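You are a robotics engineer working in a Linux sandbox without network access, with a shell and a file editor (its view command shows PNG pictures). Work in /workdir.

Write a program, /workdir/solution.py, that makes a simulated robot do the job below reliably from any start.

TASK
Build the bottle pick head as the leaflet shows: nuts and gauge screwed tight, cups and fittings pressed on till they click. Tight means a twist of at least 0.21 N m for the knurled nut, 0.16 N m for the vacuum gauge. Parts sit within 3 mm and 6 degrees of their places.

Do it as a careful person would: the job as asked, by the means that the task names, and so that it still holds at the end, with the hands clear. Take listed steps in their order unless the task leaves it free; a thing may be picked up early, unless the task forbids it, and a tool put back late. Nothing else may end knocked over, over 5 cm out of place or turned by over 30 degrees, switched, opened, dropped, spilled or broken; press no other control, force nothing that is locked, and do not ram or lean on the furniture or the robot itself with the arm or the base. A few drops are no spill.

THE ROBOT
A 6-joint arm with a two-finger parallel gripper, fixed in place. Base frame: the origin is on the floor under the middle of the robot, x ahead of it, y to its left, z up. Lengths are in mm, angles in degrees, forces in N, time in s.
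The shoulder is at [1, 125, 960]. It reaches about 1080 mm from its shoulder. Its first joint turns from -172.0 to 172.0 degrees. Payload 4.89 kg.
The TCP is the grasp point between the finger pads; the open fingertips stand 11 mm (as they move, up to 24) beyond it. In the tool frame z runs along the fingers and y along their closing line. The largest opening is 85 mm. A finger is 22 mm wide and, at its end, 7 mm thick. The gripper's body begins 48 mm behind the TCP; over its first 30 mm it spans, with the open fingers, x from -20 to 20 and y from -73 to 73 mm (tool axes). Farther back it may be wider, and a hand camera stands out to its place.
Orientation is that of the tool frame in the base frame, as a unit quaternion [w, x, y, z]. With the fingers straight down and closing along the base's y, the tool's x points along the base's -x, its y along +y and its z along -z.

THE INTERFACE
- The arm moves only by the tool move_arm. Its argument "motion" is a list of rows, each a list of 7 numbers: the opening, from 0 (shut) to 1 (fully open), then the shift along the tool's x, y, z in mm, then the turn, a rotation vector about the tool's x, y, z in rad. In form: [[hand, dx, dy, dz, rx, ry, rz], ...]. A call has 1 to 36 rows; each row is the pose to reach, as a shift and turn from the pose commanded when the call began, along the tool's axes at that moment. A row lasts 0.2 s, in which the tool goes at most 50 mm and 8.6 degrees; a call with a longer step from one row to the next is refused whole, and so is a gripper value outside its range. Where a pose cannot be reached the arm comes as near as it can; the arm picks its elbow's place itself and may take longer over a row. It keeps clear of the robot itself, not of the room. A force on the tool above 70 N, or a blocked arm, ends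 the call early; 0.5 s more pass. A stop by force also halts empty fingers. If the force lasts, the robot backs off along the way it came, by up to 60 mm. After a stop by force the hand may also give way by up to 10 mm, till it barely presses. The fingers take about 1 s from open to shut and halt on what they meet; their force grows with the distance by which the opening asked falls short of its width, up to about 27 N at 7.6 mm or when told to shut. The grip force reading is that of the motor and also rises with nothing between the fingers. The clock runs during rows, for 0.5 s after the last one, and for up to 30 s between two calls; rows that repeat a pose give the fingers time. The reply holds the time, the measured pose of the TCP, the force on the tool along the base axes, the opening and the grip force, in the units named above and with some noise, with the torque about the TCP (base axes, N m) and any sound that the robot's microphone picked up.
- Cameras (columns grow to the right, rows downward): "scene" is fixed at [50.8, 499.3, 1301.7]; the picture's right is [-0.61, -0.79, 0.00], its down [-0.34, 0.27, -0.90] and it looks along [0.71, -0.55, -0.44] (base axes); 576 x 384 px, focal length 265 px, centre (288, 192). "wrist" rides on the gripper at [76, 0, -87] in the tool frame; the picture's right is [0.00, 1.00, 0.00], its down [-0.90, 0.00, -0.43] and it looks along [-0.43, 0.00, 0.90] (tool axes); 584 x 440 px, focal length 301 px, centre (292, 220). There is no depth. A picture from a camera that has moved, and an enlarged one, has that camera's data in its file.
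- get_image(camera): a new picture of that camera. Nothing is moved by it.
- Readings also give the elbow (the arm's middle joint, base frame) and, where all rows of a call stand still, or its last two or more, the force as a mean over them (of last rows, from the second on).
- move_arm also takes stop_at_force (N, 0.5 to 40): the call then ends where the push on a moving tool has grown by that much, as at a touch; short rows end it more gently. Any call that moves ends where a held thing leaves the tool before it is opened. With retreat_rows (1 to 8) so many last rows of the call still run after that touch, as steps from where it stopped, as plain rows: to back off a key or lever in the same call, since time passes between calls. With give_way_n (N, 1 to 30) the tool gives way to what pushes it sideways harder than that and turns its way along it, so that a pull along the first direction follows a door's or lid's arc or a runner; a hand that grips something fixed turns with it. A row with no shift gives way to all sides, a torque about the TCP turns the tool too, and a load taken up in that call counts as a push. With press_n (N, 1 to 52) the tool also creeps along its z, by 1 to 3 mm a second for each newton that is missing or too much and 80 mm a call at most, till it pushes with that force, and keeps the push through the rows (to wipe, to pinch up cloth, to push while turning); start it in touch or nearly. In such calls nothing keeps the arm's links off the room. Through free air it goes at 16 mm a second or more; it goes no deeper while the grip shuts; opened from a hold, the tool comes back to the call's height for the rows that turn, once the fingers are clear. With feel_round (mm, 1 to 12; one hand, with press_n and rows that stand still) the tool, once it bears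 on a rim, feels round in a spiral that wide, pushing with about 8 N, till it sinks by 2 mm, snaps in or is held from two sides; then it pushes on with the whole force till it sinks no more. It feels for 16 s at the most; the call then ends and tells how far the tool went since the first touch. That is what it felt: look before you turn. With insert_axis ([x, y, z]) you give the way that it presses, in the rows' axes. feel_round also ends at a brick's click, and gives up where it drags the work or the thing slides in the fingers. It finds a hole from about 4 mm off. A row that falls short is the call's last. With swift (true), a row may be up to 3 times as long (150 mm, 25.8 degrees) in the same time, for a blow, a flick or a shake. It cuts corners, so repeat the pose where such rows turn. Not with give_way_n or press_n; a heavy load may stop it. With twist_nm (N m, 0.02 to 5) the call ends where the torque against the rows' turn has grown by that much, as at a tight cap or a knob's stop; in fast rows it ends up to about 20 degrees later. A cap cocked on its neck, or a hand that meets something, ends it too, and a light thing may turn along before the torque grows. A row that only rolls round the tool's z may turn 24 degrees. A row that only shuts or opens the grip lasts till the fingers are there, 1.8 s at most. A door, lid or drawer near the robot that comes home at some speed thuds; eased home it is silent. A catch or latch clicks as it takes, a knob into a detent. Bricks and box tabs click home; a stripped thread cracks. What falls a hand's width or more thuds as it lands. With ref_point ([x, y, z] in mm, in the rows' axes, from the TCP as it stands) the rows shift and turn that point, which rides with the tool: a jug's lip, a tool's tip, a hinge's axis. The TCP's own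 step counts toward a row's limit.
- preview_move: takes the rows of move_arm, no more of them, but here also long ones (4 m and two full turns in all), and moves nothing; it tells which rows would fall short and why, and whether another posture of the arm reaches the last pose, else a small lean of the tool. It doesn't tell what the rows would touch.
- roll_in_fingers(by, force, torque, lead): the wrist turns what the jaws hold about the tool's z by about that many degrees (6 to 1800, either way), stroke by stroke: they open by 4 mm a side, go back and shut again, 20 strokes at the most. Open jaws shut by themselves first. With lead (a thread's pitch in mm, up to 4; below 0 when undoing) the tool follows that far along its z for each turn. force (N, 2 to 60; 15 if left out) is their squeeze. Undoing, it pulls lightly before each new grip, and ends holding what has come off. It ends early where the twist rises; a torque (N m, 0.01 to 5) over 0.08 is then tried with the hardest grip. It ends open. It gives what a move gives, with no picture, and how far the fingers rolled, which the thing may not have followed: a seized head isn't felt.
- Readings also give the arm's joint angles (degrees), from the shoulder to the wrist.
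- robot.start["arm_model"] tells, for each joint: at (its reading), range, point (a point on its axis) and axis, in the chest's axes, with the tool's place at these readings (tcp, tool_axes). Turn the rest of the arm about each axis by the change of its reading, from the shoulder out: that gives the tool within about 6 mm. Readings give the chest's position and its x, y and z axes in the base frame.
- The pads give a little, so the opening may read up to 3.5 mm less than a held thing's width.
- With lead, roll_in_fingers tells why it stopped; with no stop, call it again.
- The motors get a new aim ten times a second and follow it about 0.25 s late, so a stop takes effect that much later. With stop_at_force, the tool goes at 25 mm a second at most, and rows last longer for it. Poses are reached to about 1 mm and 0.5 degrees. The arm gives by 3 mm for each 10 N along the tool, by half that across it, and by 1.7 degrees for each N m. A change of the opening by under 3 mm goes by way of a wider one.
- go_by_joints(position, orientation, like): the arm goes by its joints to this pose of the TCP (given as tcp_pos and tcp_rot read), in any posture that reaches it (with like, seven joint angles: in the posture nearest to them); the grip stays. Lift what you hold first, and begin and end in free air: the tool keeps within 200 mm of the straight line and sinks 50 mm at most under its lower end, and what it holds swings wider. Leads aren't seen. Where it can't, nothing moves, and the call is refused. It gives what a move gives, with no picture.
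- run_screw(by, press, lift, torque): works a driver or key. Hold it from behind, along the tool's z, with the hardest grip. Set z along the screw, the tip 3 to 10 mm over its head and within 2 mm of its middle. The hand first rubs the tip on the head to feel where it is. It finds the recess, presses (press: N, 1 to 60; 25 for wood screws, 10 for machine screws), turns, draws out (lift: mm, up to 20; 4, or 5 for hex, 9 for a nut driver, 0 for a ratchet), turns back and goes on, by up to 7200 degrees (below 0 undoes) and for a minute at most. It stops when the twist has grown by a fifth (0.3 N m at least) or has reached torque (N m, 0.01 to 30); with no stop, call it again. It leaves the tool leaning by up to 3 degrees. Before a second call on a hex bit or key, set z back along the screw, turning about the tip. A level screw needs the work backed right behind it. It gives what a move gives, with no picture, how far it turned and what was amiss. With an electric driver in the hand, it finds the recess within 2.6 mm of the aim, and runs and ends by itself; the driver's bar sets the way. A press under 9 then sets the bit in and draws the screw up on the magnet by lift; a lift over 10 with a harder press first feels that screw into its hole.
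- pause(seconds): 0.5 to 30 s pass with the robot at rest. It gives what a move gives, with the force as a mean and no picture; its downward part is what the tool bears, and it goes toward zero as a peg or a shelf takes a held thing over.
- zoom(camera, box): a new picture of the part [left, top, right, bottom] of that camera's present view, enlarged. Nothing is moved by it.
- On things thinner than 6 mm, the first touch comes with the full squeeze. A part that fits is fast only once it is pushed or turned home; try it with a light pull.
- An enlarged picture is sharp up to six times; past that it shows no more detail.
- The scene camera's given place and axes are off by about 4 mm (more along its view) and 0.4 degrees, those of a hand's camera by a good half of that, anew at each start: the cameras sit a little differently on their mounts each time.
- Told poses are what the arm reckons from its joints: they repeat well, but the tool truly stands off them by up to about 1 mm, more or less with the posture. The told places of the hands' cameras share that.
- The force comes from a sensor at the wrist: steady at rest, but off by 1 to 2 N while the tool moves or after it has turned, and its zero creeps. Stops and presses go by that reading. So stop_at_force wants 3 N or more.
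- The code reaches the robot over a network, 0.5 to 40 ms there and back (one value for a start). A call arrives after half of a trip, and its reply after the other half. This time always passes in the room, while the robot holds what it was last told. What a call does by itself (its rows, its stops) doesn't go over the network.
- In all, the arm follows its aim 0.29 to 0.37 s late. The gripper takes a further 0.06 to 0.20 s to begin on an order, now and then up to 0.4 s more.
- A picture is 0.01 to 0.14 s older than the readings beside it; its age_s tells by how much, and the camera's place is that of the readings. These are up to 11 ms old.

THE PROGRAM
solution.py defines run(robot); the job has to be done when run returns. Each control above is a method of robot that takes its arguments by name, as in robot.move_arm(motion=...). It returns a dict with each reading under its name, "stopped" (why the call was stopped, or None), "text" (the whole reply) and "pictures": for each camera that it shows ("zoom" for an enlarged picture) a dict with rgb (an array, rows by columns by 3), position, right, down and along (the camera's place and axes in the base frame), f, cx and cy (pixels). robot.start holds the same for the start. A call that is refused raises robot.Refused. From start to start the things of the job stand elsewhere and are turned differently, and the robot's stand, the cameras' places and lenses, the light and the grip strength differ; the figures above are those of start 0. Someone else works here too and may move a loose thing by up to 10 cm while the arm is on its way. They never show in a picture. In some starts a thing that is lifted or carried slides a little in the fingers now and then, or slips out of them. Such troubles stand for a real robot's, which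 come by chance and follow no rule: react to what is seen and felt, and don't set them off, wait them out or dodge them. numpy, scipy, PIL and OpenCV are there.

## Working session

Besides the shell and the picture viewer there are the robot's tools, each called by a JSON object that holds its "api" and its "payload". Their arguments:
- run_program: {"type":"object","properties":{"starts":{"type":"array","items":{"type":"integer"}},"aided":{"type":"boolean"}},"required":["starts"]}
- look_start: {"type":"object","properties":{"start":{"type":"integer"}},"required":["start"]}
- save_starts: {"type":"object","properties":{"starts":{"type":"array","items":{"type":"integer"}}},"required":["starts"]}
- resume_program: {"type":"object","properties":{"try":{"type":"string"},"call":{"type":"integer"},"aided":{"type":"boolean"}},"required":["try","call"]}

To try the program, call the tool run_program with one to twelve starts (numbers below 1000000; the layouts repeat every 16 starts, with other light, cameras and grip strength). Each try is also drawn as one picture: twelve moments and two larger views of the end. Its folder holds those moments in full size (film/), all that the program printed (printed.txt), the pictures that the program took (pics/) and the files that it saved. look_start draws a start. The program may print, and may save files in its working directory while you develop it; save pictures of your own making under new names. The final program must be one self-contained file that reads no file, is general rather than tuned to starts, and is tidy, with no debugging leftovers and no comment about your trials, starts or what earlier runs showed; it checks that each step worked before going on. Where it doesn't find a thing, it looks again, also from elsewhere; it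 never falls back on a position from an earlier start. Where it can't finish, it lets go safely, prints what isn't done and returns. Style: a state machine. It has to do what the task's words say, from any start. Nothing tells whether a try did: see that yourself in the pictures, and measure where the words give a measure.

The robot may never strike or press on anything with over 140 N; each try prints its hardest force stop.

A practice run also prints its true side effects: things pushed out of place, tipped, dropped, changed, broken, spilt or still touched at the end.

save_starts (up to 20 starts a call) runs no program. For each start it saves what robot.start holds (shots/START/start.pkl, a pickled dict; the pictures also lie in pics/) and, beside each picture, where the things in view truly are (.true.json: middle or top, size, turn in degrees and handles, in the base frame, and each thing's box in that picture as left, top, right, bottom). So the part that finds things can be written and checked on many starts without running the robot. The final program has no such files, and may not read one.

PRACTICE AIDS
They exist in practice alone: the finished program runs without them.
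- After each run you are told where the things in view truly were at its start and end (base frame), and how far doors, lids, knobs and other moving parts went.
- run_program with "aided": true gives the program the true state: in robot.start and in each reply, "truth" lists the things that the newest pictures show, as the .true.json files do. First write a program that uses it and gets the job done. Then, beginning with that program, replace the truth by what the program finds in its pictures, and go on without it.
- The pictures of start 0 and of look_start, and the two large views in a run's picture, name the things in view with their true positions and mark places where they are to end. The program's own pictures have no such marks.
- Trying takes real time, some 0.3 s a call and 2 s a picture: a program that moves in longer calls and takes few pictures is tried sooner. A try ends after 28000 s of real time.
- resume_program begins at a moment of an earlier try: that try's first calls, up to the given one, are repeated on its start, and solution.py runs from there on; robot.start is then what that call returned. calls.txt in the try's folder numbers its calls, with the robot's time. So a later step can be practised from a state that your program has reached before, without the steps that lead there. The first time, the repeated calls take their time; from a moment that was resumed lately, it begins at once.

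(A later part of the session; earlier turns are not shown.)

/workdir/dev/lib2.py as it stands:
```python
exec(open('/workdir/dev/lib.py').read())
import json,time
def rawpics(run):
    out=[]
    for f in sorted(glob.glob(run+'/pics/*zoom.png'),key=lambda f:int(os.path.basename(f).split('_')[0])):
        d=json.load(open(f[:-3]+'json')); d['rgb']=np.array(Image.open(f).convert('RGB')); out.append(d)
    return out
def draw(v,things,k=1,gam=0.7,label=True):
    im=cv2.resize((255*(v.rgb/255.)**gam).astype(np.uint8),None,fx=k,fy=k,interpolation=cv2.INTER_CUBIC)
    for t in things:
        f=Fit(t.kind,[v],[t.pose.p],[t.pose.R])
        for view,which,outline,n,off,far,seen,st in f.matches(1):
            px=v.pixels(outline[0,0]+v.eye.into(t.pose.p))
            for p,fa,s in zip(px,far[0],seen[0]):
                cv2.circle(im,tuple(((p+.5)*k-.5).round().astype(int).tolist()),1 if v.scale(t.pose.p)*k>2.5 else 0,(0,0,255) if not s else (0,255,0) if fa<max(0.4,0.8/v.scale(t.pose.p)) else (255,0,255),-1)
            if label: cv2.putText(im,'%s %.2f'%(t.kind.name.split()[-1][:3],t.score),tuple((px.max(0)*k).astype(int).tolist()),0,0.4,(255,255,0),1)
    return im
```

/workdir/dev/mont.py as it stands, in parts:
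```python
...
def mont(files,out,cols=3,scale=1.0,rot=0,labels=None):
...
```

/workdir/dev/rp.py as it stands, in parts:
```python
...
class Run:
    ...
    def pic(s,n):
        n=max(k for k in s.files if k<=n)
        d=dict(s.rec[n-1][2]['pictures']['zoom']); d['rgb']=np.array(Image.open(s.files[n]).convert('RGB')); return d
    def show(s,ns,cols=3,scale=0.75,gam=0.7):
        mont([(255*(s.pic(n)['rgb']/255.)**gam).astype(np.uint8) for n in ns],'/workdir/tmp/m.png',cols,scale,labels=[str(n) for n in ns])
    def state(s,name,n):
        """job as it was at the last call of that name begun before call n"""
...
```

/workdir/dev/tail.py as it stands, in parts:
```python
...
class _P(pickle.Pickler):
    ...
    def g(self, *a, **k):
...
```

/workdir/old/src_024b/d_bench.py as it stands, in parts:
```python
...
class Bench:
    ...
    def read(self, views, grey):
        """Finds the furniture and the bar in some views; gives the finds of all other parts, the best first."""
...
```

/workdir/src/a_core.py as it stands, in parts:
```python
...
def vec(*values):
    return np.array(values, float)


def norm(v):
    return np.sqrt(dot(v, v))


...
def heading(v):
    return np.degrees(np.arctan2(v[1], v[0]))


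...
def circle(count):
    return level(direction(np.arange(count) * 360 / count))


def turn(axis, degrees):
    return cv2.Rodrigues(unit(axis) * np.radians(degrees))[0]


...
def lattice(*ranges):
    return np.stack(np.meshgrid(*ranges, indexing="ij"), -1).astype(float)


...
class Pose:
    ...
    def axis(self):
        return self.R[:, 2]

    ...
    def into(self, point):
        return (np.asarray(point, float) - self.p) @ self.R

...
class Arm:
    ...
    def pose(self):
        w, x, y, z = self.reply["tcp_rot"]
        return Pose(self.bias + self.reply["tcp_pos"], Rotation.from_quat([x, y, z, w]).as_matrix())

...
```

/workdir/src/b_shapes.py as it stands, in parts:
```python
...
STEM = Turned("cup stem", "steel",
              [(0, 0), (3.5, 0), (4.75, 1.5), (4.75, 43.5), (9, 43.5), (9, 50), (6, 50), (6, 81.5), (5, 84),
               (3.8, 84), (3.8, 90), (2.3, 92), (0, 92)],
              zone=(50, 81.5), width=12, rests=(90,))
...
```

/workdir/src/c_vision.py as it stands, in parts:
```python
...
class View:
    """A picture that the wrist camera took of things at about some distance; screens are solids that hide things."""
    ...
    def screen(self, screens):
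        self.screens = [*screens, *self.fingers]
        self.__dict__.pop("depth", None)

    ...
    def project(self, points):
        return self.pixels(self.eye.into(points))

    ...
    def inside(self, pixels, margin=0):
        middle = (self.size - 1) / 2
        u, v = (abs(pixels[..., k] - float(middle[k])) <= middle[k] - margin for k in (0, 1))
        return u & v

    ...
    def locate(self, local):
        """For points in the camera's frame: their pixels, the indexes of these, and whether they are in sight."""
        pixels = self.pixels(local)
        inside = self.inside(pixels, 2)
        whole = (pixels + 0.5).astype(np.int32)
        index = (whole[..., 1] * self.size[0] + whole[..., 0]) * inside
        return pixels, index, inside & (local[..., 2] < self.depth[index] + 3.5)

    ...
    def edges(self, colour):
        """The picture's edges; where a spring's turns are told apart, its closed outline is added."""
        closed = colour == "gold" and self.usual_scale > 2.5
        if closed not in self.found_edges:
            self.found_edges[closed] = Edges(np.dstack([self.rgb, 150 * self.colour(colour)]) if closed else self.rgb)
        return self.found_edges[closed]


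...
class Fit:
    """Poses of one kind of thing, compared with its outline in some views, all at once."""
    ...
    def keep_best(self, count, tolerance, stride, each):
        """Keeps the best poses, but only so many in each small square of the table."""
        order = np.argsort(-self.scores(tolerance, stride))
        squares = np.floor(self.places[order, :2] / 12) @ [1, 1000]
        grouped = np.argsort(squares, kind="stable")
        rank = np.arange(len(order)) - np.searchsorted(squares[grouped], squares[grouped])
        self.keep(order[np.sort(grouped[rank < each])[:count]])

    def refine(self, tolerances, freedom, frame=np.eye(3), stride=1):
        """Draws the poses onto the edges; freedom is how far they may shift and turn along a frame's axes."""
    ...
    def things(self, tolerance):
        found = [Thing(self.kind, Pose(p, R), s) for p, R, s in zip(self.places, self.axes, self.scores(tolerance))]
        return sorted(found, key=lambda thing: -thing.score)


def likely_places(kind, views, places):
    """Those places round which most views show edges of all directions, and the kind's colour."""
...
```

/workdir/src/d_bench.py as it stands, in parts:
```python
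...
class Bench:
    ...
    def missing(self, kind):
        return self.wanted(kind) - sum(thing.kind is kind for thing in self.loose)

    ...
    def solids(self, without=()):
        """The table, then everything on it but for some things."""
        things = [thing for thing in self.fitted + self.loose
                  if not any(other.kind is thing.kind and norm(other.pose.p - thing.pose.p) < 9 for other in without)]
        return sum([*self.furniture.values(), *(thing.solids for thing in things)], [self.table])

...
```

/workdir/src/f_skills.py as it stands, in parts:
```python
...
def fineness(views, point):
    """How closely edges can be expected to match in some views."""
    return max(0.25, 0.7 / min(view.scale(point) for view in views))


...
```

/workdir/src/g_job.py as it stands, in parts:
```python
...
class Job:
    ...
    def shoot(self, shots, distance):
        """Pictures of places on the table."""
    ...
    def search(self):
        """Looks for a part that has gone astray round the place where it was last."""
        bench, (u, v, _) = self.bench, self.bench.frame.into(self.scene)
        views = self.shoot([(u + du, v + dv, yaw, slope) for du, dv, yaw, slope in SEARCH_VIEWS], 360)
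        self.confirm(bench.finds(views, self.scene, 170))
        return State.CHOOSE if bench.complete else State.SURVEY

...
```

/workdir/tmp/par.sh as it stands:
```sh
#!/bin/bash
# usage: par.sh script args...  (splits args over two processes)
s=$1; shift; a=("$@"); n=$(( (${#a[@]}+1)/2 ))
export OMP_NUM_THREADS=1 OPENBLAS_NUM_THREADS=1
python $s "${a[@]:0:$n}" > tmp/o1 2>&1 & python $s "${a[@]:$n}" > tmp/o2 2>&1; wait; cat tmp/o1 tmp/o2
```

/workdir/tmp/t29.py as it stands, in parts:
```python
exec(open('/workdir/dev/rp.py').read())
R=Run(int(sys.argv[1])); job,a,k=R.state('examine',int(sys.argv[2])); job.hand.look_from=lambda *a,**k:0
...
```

```bash
cd /workdir && cat >> dev/rp.py <<'E'
def truth_at(R,n,name):
    for m in range(n,0,-1):
        r=R.rec[m-1][2]
        if not isinstance(r,str):
            for t in r.get('truth') or []:
                if name in str(t.get('name',t.get('kind',''))): yield m,t
E
cat > tmp/t30.py <<'E'
exec(open('/workdir/dev/rp.py').read())
R=Run(97); print([t for m,t in truth_at(R,415,'stem')][:2]); print(R.rec[414][2].keys())
job,a,k=R.state('search',415); job.hand.look_from=lambda *a,**k:0; job.confirm=lambda f:0; job.search()
p=vec(782,752,749); ims=[]
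for v in R.views:
    c=v.project(p)
    if v.inside(c,-30):
        ims.append(cv2.resize(cv2.getRectSubPix(v.rgb,(200,200),tuple(c)),None,fx=2,fy=2,interpolation=cv2.INTER_CUBIC)); im=ims[-1].copy()
        for q,s in zip((v.edges('x').points-c+100)*2,v.edges('x').strength):
            if (q>0).all() and (q<399).all(): im[int(q[1]),int(q[0])]=(255,255*s,0)
        ims[-1]=im
mont(ims,'tmp/m.png',4,.9)
E
python tmp/t30.py
```

```text
[{'name': 'cup stem', 'centre': [631.0, 459.0, 816.0], 'size': [18.0, 18.0, 92.0], 'yaw': 40.0, 'tilt': 0, 'foot_top_z': [770.0, 862.0]}, {'name': 'cup stem', 'centre': [782.0, 752.0, 749.0], 'size': [18.0, 18.0, 92.0], 'yaw': -22.0, 'tilt': 90, 'foot_top_z': [740.0, 759.0]}]
dict_keys(['stopped', 'text', '1.72 times; it has an f, cx and cy of its own', 'truth', 'pictures'])
```

View /workdir/tmp/m.png

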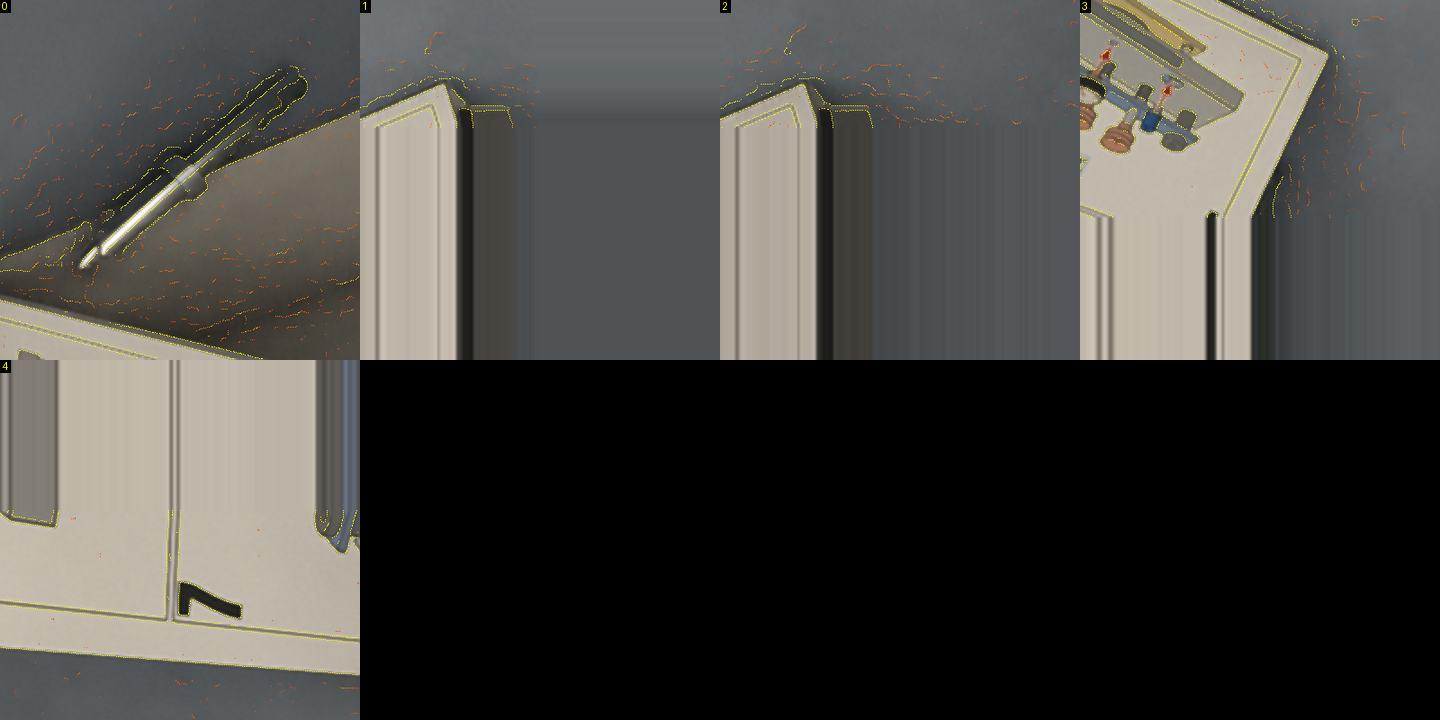

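```bash
cd /workdir && cat >> dev/rp.py <<'E'
def true_things(R,a,b,name):
    out=[]
    for m in range(b,a,-1):
        r=R.rec[m-1][2]
        for t in (not isinstance(r,str) and r.get('truth')) or []:
            if name in t['name'] and all(norm(vec(*t['centre'])-o['centre'])>25 for o in out): out.append(t)
    return out
def search_views(R,n):
    job,a,k=R.state('search',n); job.hand.look_from=lambda *a,**k:0; B=job.bench
    views=job.shoot([(0,0,0,30)]*4,360)
    for v in views: v.screen(B.solids())
    return job,views
def true_fit(kind,t,views,tol=.6):
    ax=[turn(Z,y)@turn(Y,t['tilt']) for y in range(0,360,5)]
    f=Fit(kind,views,[t['centre']]*len(ax),ax); f.refine(np.geomspace(1.5,tol,5),(.7,.7,.7,2,2,4)); return f.things(tol)[0]
E
cat > tmp/t31.py <<'E'
exec(open('/workdir/dev/rp.py').read())
for s in map(int,sys.argv[1:]):
    R=Run(s); last=None
    for nm,at,_ in R.snaps:
        if nm=='Job.search':
            job,a,k=R.state('search',at); B=job.bench
            if B.missing(STEM)<=0: continue
            job,views=search_views(R,at)
            for t in true_things(R,at,job.robot.i,'stem'):
                if all(norm(q.pose.p-t['centre'])>8 for q in B.loose+B.fitted if q.kind is STEM) and t['centre']!=last and t['tilt']>3:
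                    f=true_fit(STEM,t,views); last=t['centre']
                    print(s,at,'scene',B.frame.into(job.scene).round()[:2],'true',B.frame.into(t['centre']).round(),t['tilt'],'ax %.0f'%heading(f.pose.axis@B.frame.R),'s%.2f'%f.score,'vis',[int(9.9*v.locate(v.eye.into(f.skin))[2].mean()) for v in views],'likely',len(likely_places(STEM,views,f.pose.p+lattice([-2,2],[-2,2],[0]).reshape(-1,3))))
E
tmp/par.sh tmp/t31.py 97 98 100 102 103 104 105 111 | uniq | cut -c1-140 | awk '$1!=98||n++<3'
```

```text
97 253 scene [83. 95.] true [182.  61. -43.] 90 ax 40 s0.24 vis [0, 9, 7, 9, 8, 0, 5, 0] likely 2
97 403 scene [150. 240.] true [365. 178. -43.] 90 ax 20 s0.15 vis [0, 5, 0, 0, 0, 0, 0, 0] likely 2
98 373 scene [131. 194.] true [ 90. 213.  -2.] 5 ax 96 s0.65 vis [8, 8, 8, 8, 8, 8, 8, 8] likely 4
100 569 scene [146. 186.] true [153. 223. -43.] 90 ax -70 s0.20 vis [9, 9, 6, 9, 9, 9, 9, 9] likely 4
102 218 scene [68. 82.] true [207.   6. -43.] 90 ax -143 s0.27 vis [0, 9, 5, 5, 9, 0, 9, 0] likely 4
102 404 scene [130. 218.] true [154. 269. -43.] 90 ax -40 s0.23 vis [9, 9, 1, 9, 9, 9, 9, 5] likely 2
102 404 scene [130. 218.] true [207.   6. -43.] 90 ax -143 s0.24 vis [0, 3, 0, 0, 9, 0, 0, 0] likely 4
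103 333 scene [51. 78.] true [223. -17. -43.] 95 ax -139 s0.26 vis [0, 9, 0, 0, 9, 0, 4, 0] likely 4
103 582 scene [118. -68.] true [142. -84. -43.] 90 ax -121 s0.42 vis [9, 9, 8, 9, 9, 7, 9, 8] likely 4
104 335 scene [51. 78.] true [138.  50. -43.] 90 ax 6 s0.24 vis [0, 9, 6, 7, 5, 0, 8, 1] likely 2
104 532 scene [143. 196.] true [144. 239. -43.] 90 ax -46 s0.30 vis [9, 8, 6, 9, 8, 9, 9, 9] likely 4
104 532 scene [143. 196.] true [138.  50. -43.] 90 ax -165 s0.23 vis [0, 5, 9, 0, 9, 0, 2, 9] likely 2
104 728 scene [169.  65.] true [144. 239. -43.] 90 ax -46 s0.28 vis [7, 0, 0, 8, 0, 9, 3, 0] likely 4
104 728 scene [169.  65.] true [155. 155. -43.] 90 ax -75 s0.30 vis [9, 5, 1, 9, 3, 9, 9, 9] likely 4
104 1015 scene [160. 140.] true [164. 143. -43.] 90 ax -79 s0.26 vis [9, 9, 9, 9, 9, 9, 9, 9] likely 2
105 220 scene [87. 85.] true [169.  12. -44.] 90 ax -125 s0.26 vis [0, 9, 9, 9, 9, 0, 9, 4] likely 4
105 409 scene [124.  47.] true [149.  33. -44.] 90 ax -104 s0.35 vis [9, 9, 8, 9, 9, 7, 9, 9] likely 1
105 409 scene [124.  47.] true [169.  12. -44.] 90 ax -125 s0.27 vis [0, 9, 9, 9, 9, 2, 9, 7] likely 4
105 572 scene [150.  33.] true [168.  14. -44.] 90 ax -124 s0.28 vis [9, 9, 9, 9, 9, 8, 9, 9] likely 1
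105 651 scene [150.  33.] true [158.  52. -44.] 90 ax -95 s0.39 vis [9, 9, 7, 9, 9, 9, 9, 9] likely 4
105 686 scene [134.   9.] true [101.  66. -44.] 90 ax -99 s0.31 vis [9, 7, 3, 7, 3, 8, 9, 9] likely 2
105 716 scene [138.  66.] true [121.  63. -44.] 90 ax -121 s0.37 vis [9, 9, 8, 8, 9, 9, 9, 9] likely 2
111 313 scene [ 67. 327.] true [ 50. 348.  -2.] 10 ax -39 s0.59 vis [8, 8, 8, 8, 8, 8, 8, 8] likely 2
111 473 scene [146. 150.] true [140. 185. -43.] 90 ax -85 s0.30 vis [9, 9, 6, 9, 8, 9, 9, 9] likely 4
111 473 scene [146. 150.] true [ 50. 347.  -2.] 10 ax -36 s0.61 vis [8, 0, 0, 0, 0, 8, 0, 0] likely 2
```

```bash
cd /workdir && cat > tmp/t32.py <<'E'
exec(open('/workdir/dev/rp.py').read())
ims=[]
for s,at,p in ((100,569,(153,223,-43)),(104,335,(138,50,-43)),(105,220,(169,12,-44))):
    R=Run(s); job,views=search_views(R,at); f=true_fit(STEM,dict(centre=job.bench.frame.out(p),tilt=90),views); n=0
    for v in [v for v in views if v.locate(v.eye.into(f.skin))[2].mean()>.65][::2 if s==100 else 1][:4]:
        c=v.project(f.pose.p); im=draw(v,[f],3,label=False); ims.append(cv2.getRectSubPix(im,(400,400),tuple(c*3+1)))
mont(ims,'tmp/m.png',4,.9)
E
python tmp/t32.py; ./lg 100 581 625 130 | grep -v SEARCH; ./lg 102 230 262 130 | grep -v SEARCH
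```

```text
#587 examine stem [40.6 134.1 69.4] tilt 155 s0.24 -> None 
#593 examine stem [43.8 29.7 67.3] tilt 86 s0.23 -> None 
#599 examine stem [154.5 220.6 -42.7] tilt 89 s0.22 -> [-2.1 0.9 -0.1] tilt 90 s0.30 
#605 examine stem [152.5 221.6 -42.8] tilt 90 s0.30 -> None 
#605 TROUBLE look the cup stem is no longer where it was
#624 examine stem [49.6 153. 41.9] tilt 151 s0.28 -> None 
#236 examine stem [-19.1 66. 42.7] tilt 154 s0.27 -> None 
#242 examine stem [-18.2 104. 43.2] tilt 154 s0.26 -> None 
#248 examine stem [70. 3.3 42.7] tilt 151 s0.22 -> None 
#254 examine stem [202.7 8. -37.7] tilt 78 s0.20 -> None 
```

View /workdir/tmp/m.png

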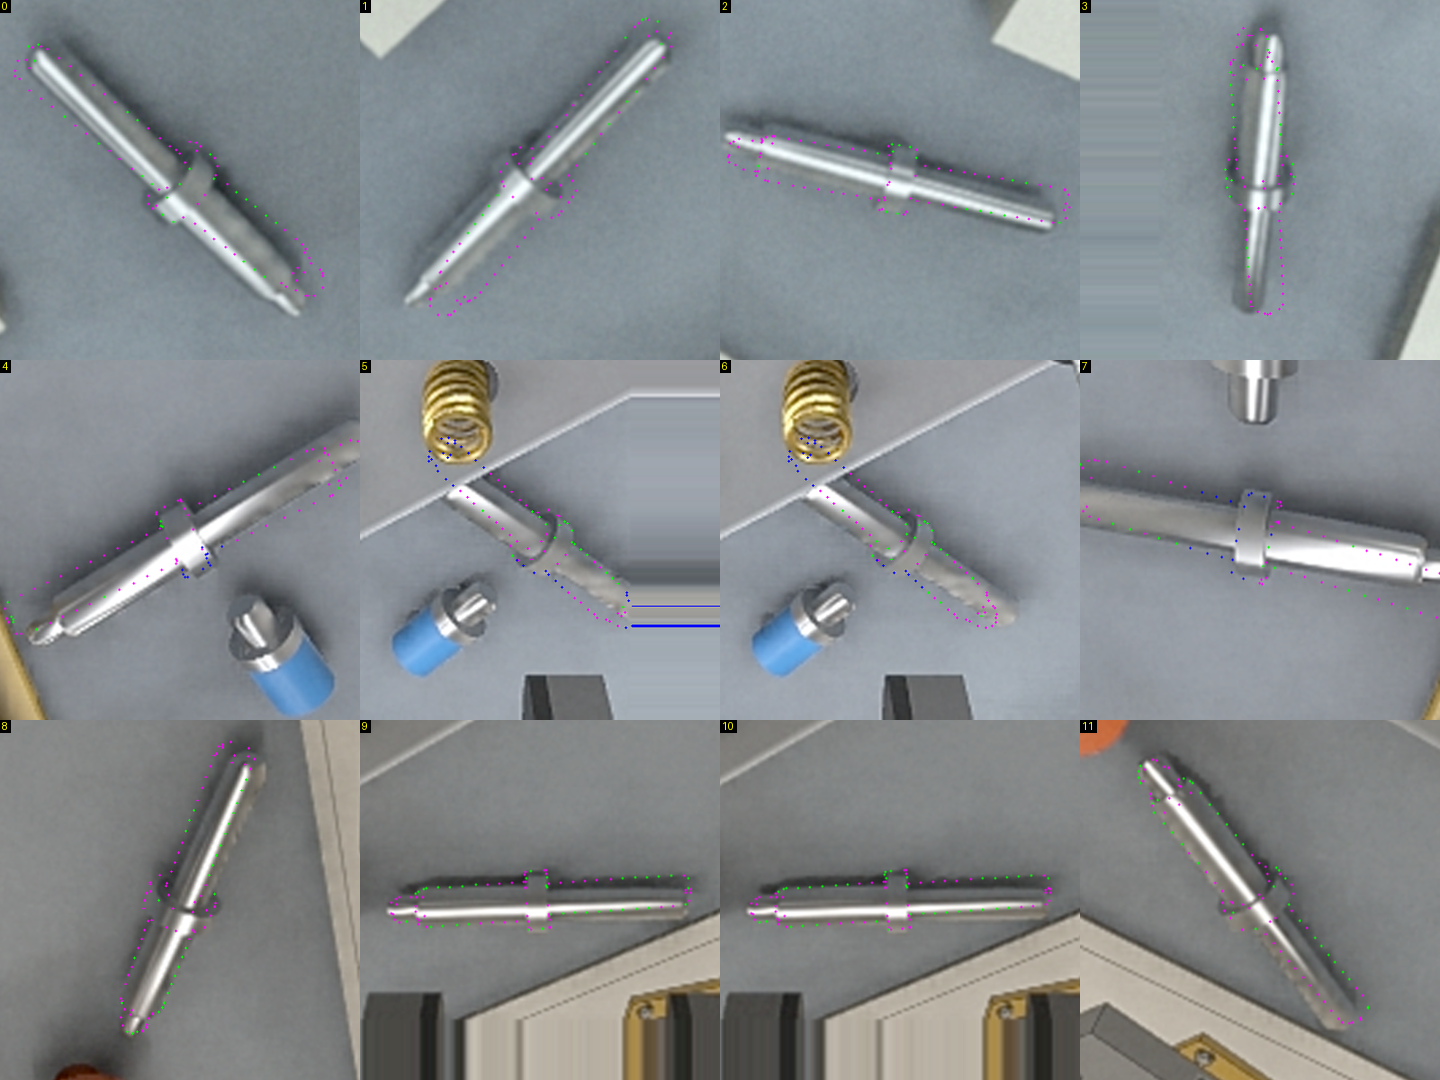

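```bash
cd /workdir && cat >> dev/rp.py <<'E'
def true_fit(kind,t,views,tol=.6):
    ax=[turn(Z,y)@turn(Y,t['tilt']) for y in np.arange(0,360,1.)]*5; ps=np.repeat(t['centre']+np.vstack([0*Z,circle(4)*1.2]),360,0)
    f=Fit(kind,views,ps,ax); f.keep_best(150,1.0,1,999); f.refine(np.geomspace(.8,tol,5),(.7,.7,.7,1,1,1)); return f.things(tol)[0]
STEMCASES=[(97,253,(182,61,-43),90),(100,569,(153,223,-43),90),(102,218,(207,6,-43),90),(102,404,(154,269,-43),90),(103,333,(223,-17,-43),95),(103,582,(142,-84,-43),90),(104,335,(138,50,-43),90),(104,532,(144,239,-43),90),(104,728,(155,155,-43),90),(104,1015,(164,143,-43),90),(105,220,(169,12,-44),90),(105,686,(101,66,-44),90),(111,473,(140,185,-43),90),(98,373,(90,213,-2),5),(111,313,(50,348,-2),10)]
def examine_near(R,at,p):
    for nm,n,_ in R.snaps:
        if nm=='Hand.examine' and at<n<at+400:
            job,a,k=R.state('Hand.examine',n)
            if a[0].kind is STEM and norm(a[0].pose.p-p)<12: return n
def close_views(R,n):
    job,a,k=R.state('Hand.examine',n); sc=job.bench.solids([a[0]]); nxt=min(m for _,m,_ in R.snaps if m>n)
    return job,a,[View(R.pic(m),job.eye.mount,job.eye.grey,job.arm.width,sc,240) for m in R.files if n<m<=nxt]
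E
cat > tmp/t33.py <<'E'
exec(open('/workdir/dev/rp.py').read())
ims=[]
for s,at,p,tilt in STEMCASES:
    R=Run(s); job,views=search_views(R,at); t=dict(centre=job.bench.frame.out(p),tilt=tilt); f=true_fit(STEM,t,views); n=examine_near(R,at,t['centre']); o=''
    if n:
        j,a,vs=close_views(R,n); g=true_fit(STEM,t,vs,fineness(vs,f.pose.p)); o='close %d s%.2f ax %.0f tol %.2f'%(n,g.score,heading(g.pose.axis),fineness(vs,f.pose.p))
        if len(ims)<9: ims+=[draw(v,[g],label=False) for v in vs]
    print(s,at,'s%.2f ax %.0f'%(f.score,heading(f.pose.axis)),o,flush=True)
mont(ims[:9],'tmp/m.png',3,.8)
E
python tmp/t33.py
```

```text
97 253 s0.28 ax -93 close 265 s0.32 ax -93 tol 0.25
100 569 s0.21 ax 109 close 593 s0.30 ax -72 tol 0.25
102 218 s0.28 ax -143 close 248 s0.33 ax -143 tol 0.25
102 404 s0.23 ax -40 close 551 s0.25 ax -40 tol 0.25
103 333 s0.35 ax -93 close 451 s0.35 ax -93 tol 0.25
103 582 s0.43 ax -77 close 594 s0.38 ax -77 tol 0.25
104 335 s0.26 ax -165 close 365 s0.25 ax -166 tol 0.25
104 532 s0.31 ax -46 close 556 s0.34 ax -46 tol 0.25
104 728 s0.32 ax -76 close 746 s0.36 ax -75 tol 0.25
104 1015 s0.33 ax 106 close 1045 s0.25 ax 105 tol 0.25
105 220 s0.37 ax -124 close 584 s0.33 ax -123 tol 0.25
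105 686 s0.32 ax -99 close 699 s0.30 ax -99 tol 0.25
111 473 s0.30 ax -85 close 603 s0.33 ax -84 tol 0.25
98 373 s0.65 ax 140 close 442 s0.58 ax 137 tol 0.25
111 313 s0.59 ax -39 
```

View /workdir/tmp/m.png

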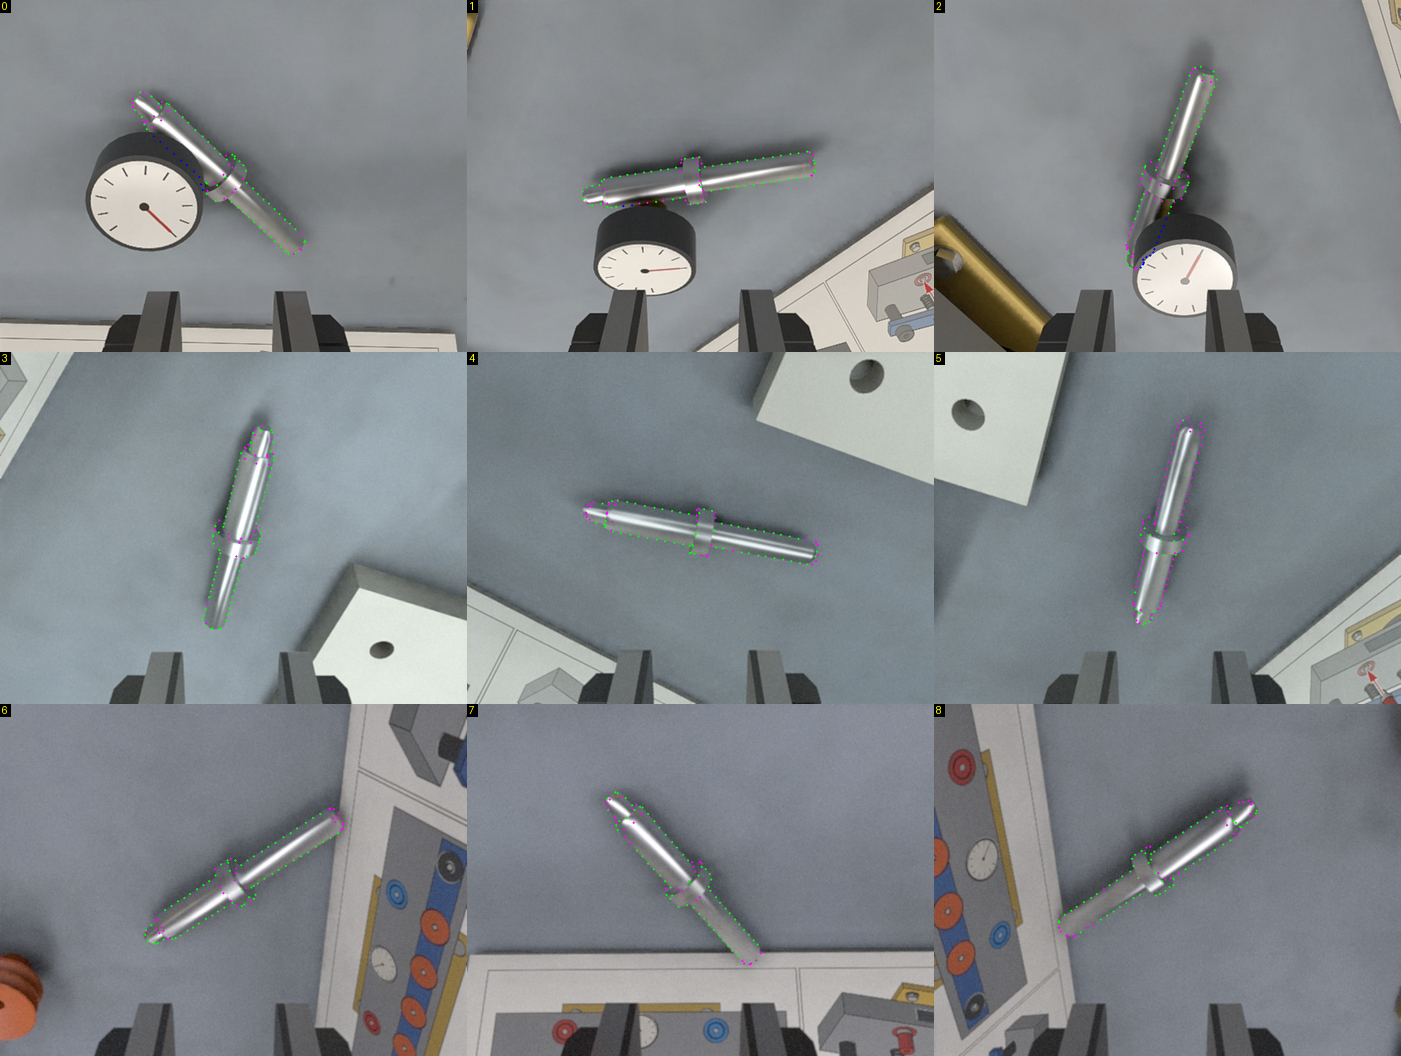

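```bash
cd /workdir && ls && wc -l src/*.py
```

```text
build.sh
dev
lg
old
pics
runs
shots
sm
solution.py
src
start0
tb
tmp
  248 src/a_core.py
  326 src/b_shapes.py
  370 src/c_vision.py
  142 src/d_bench.py
  349 src/e_plan.py
  244 src/f_skills.py
  280 src/g_job.py
 1959 total
```

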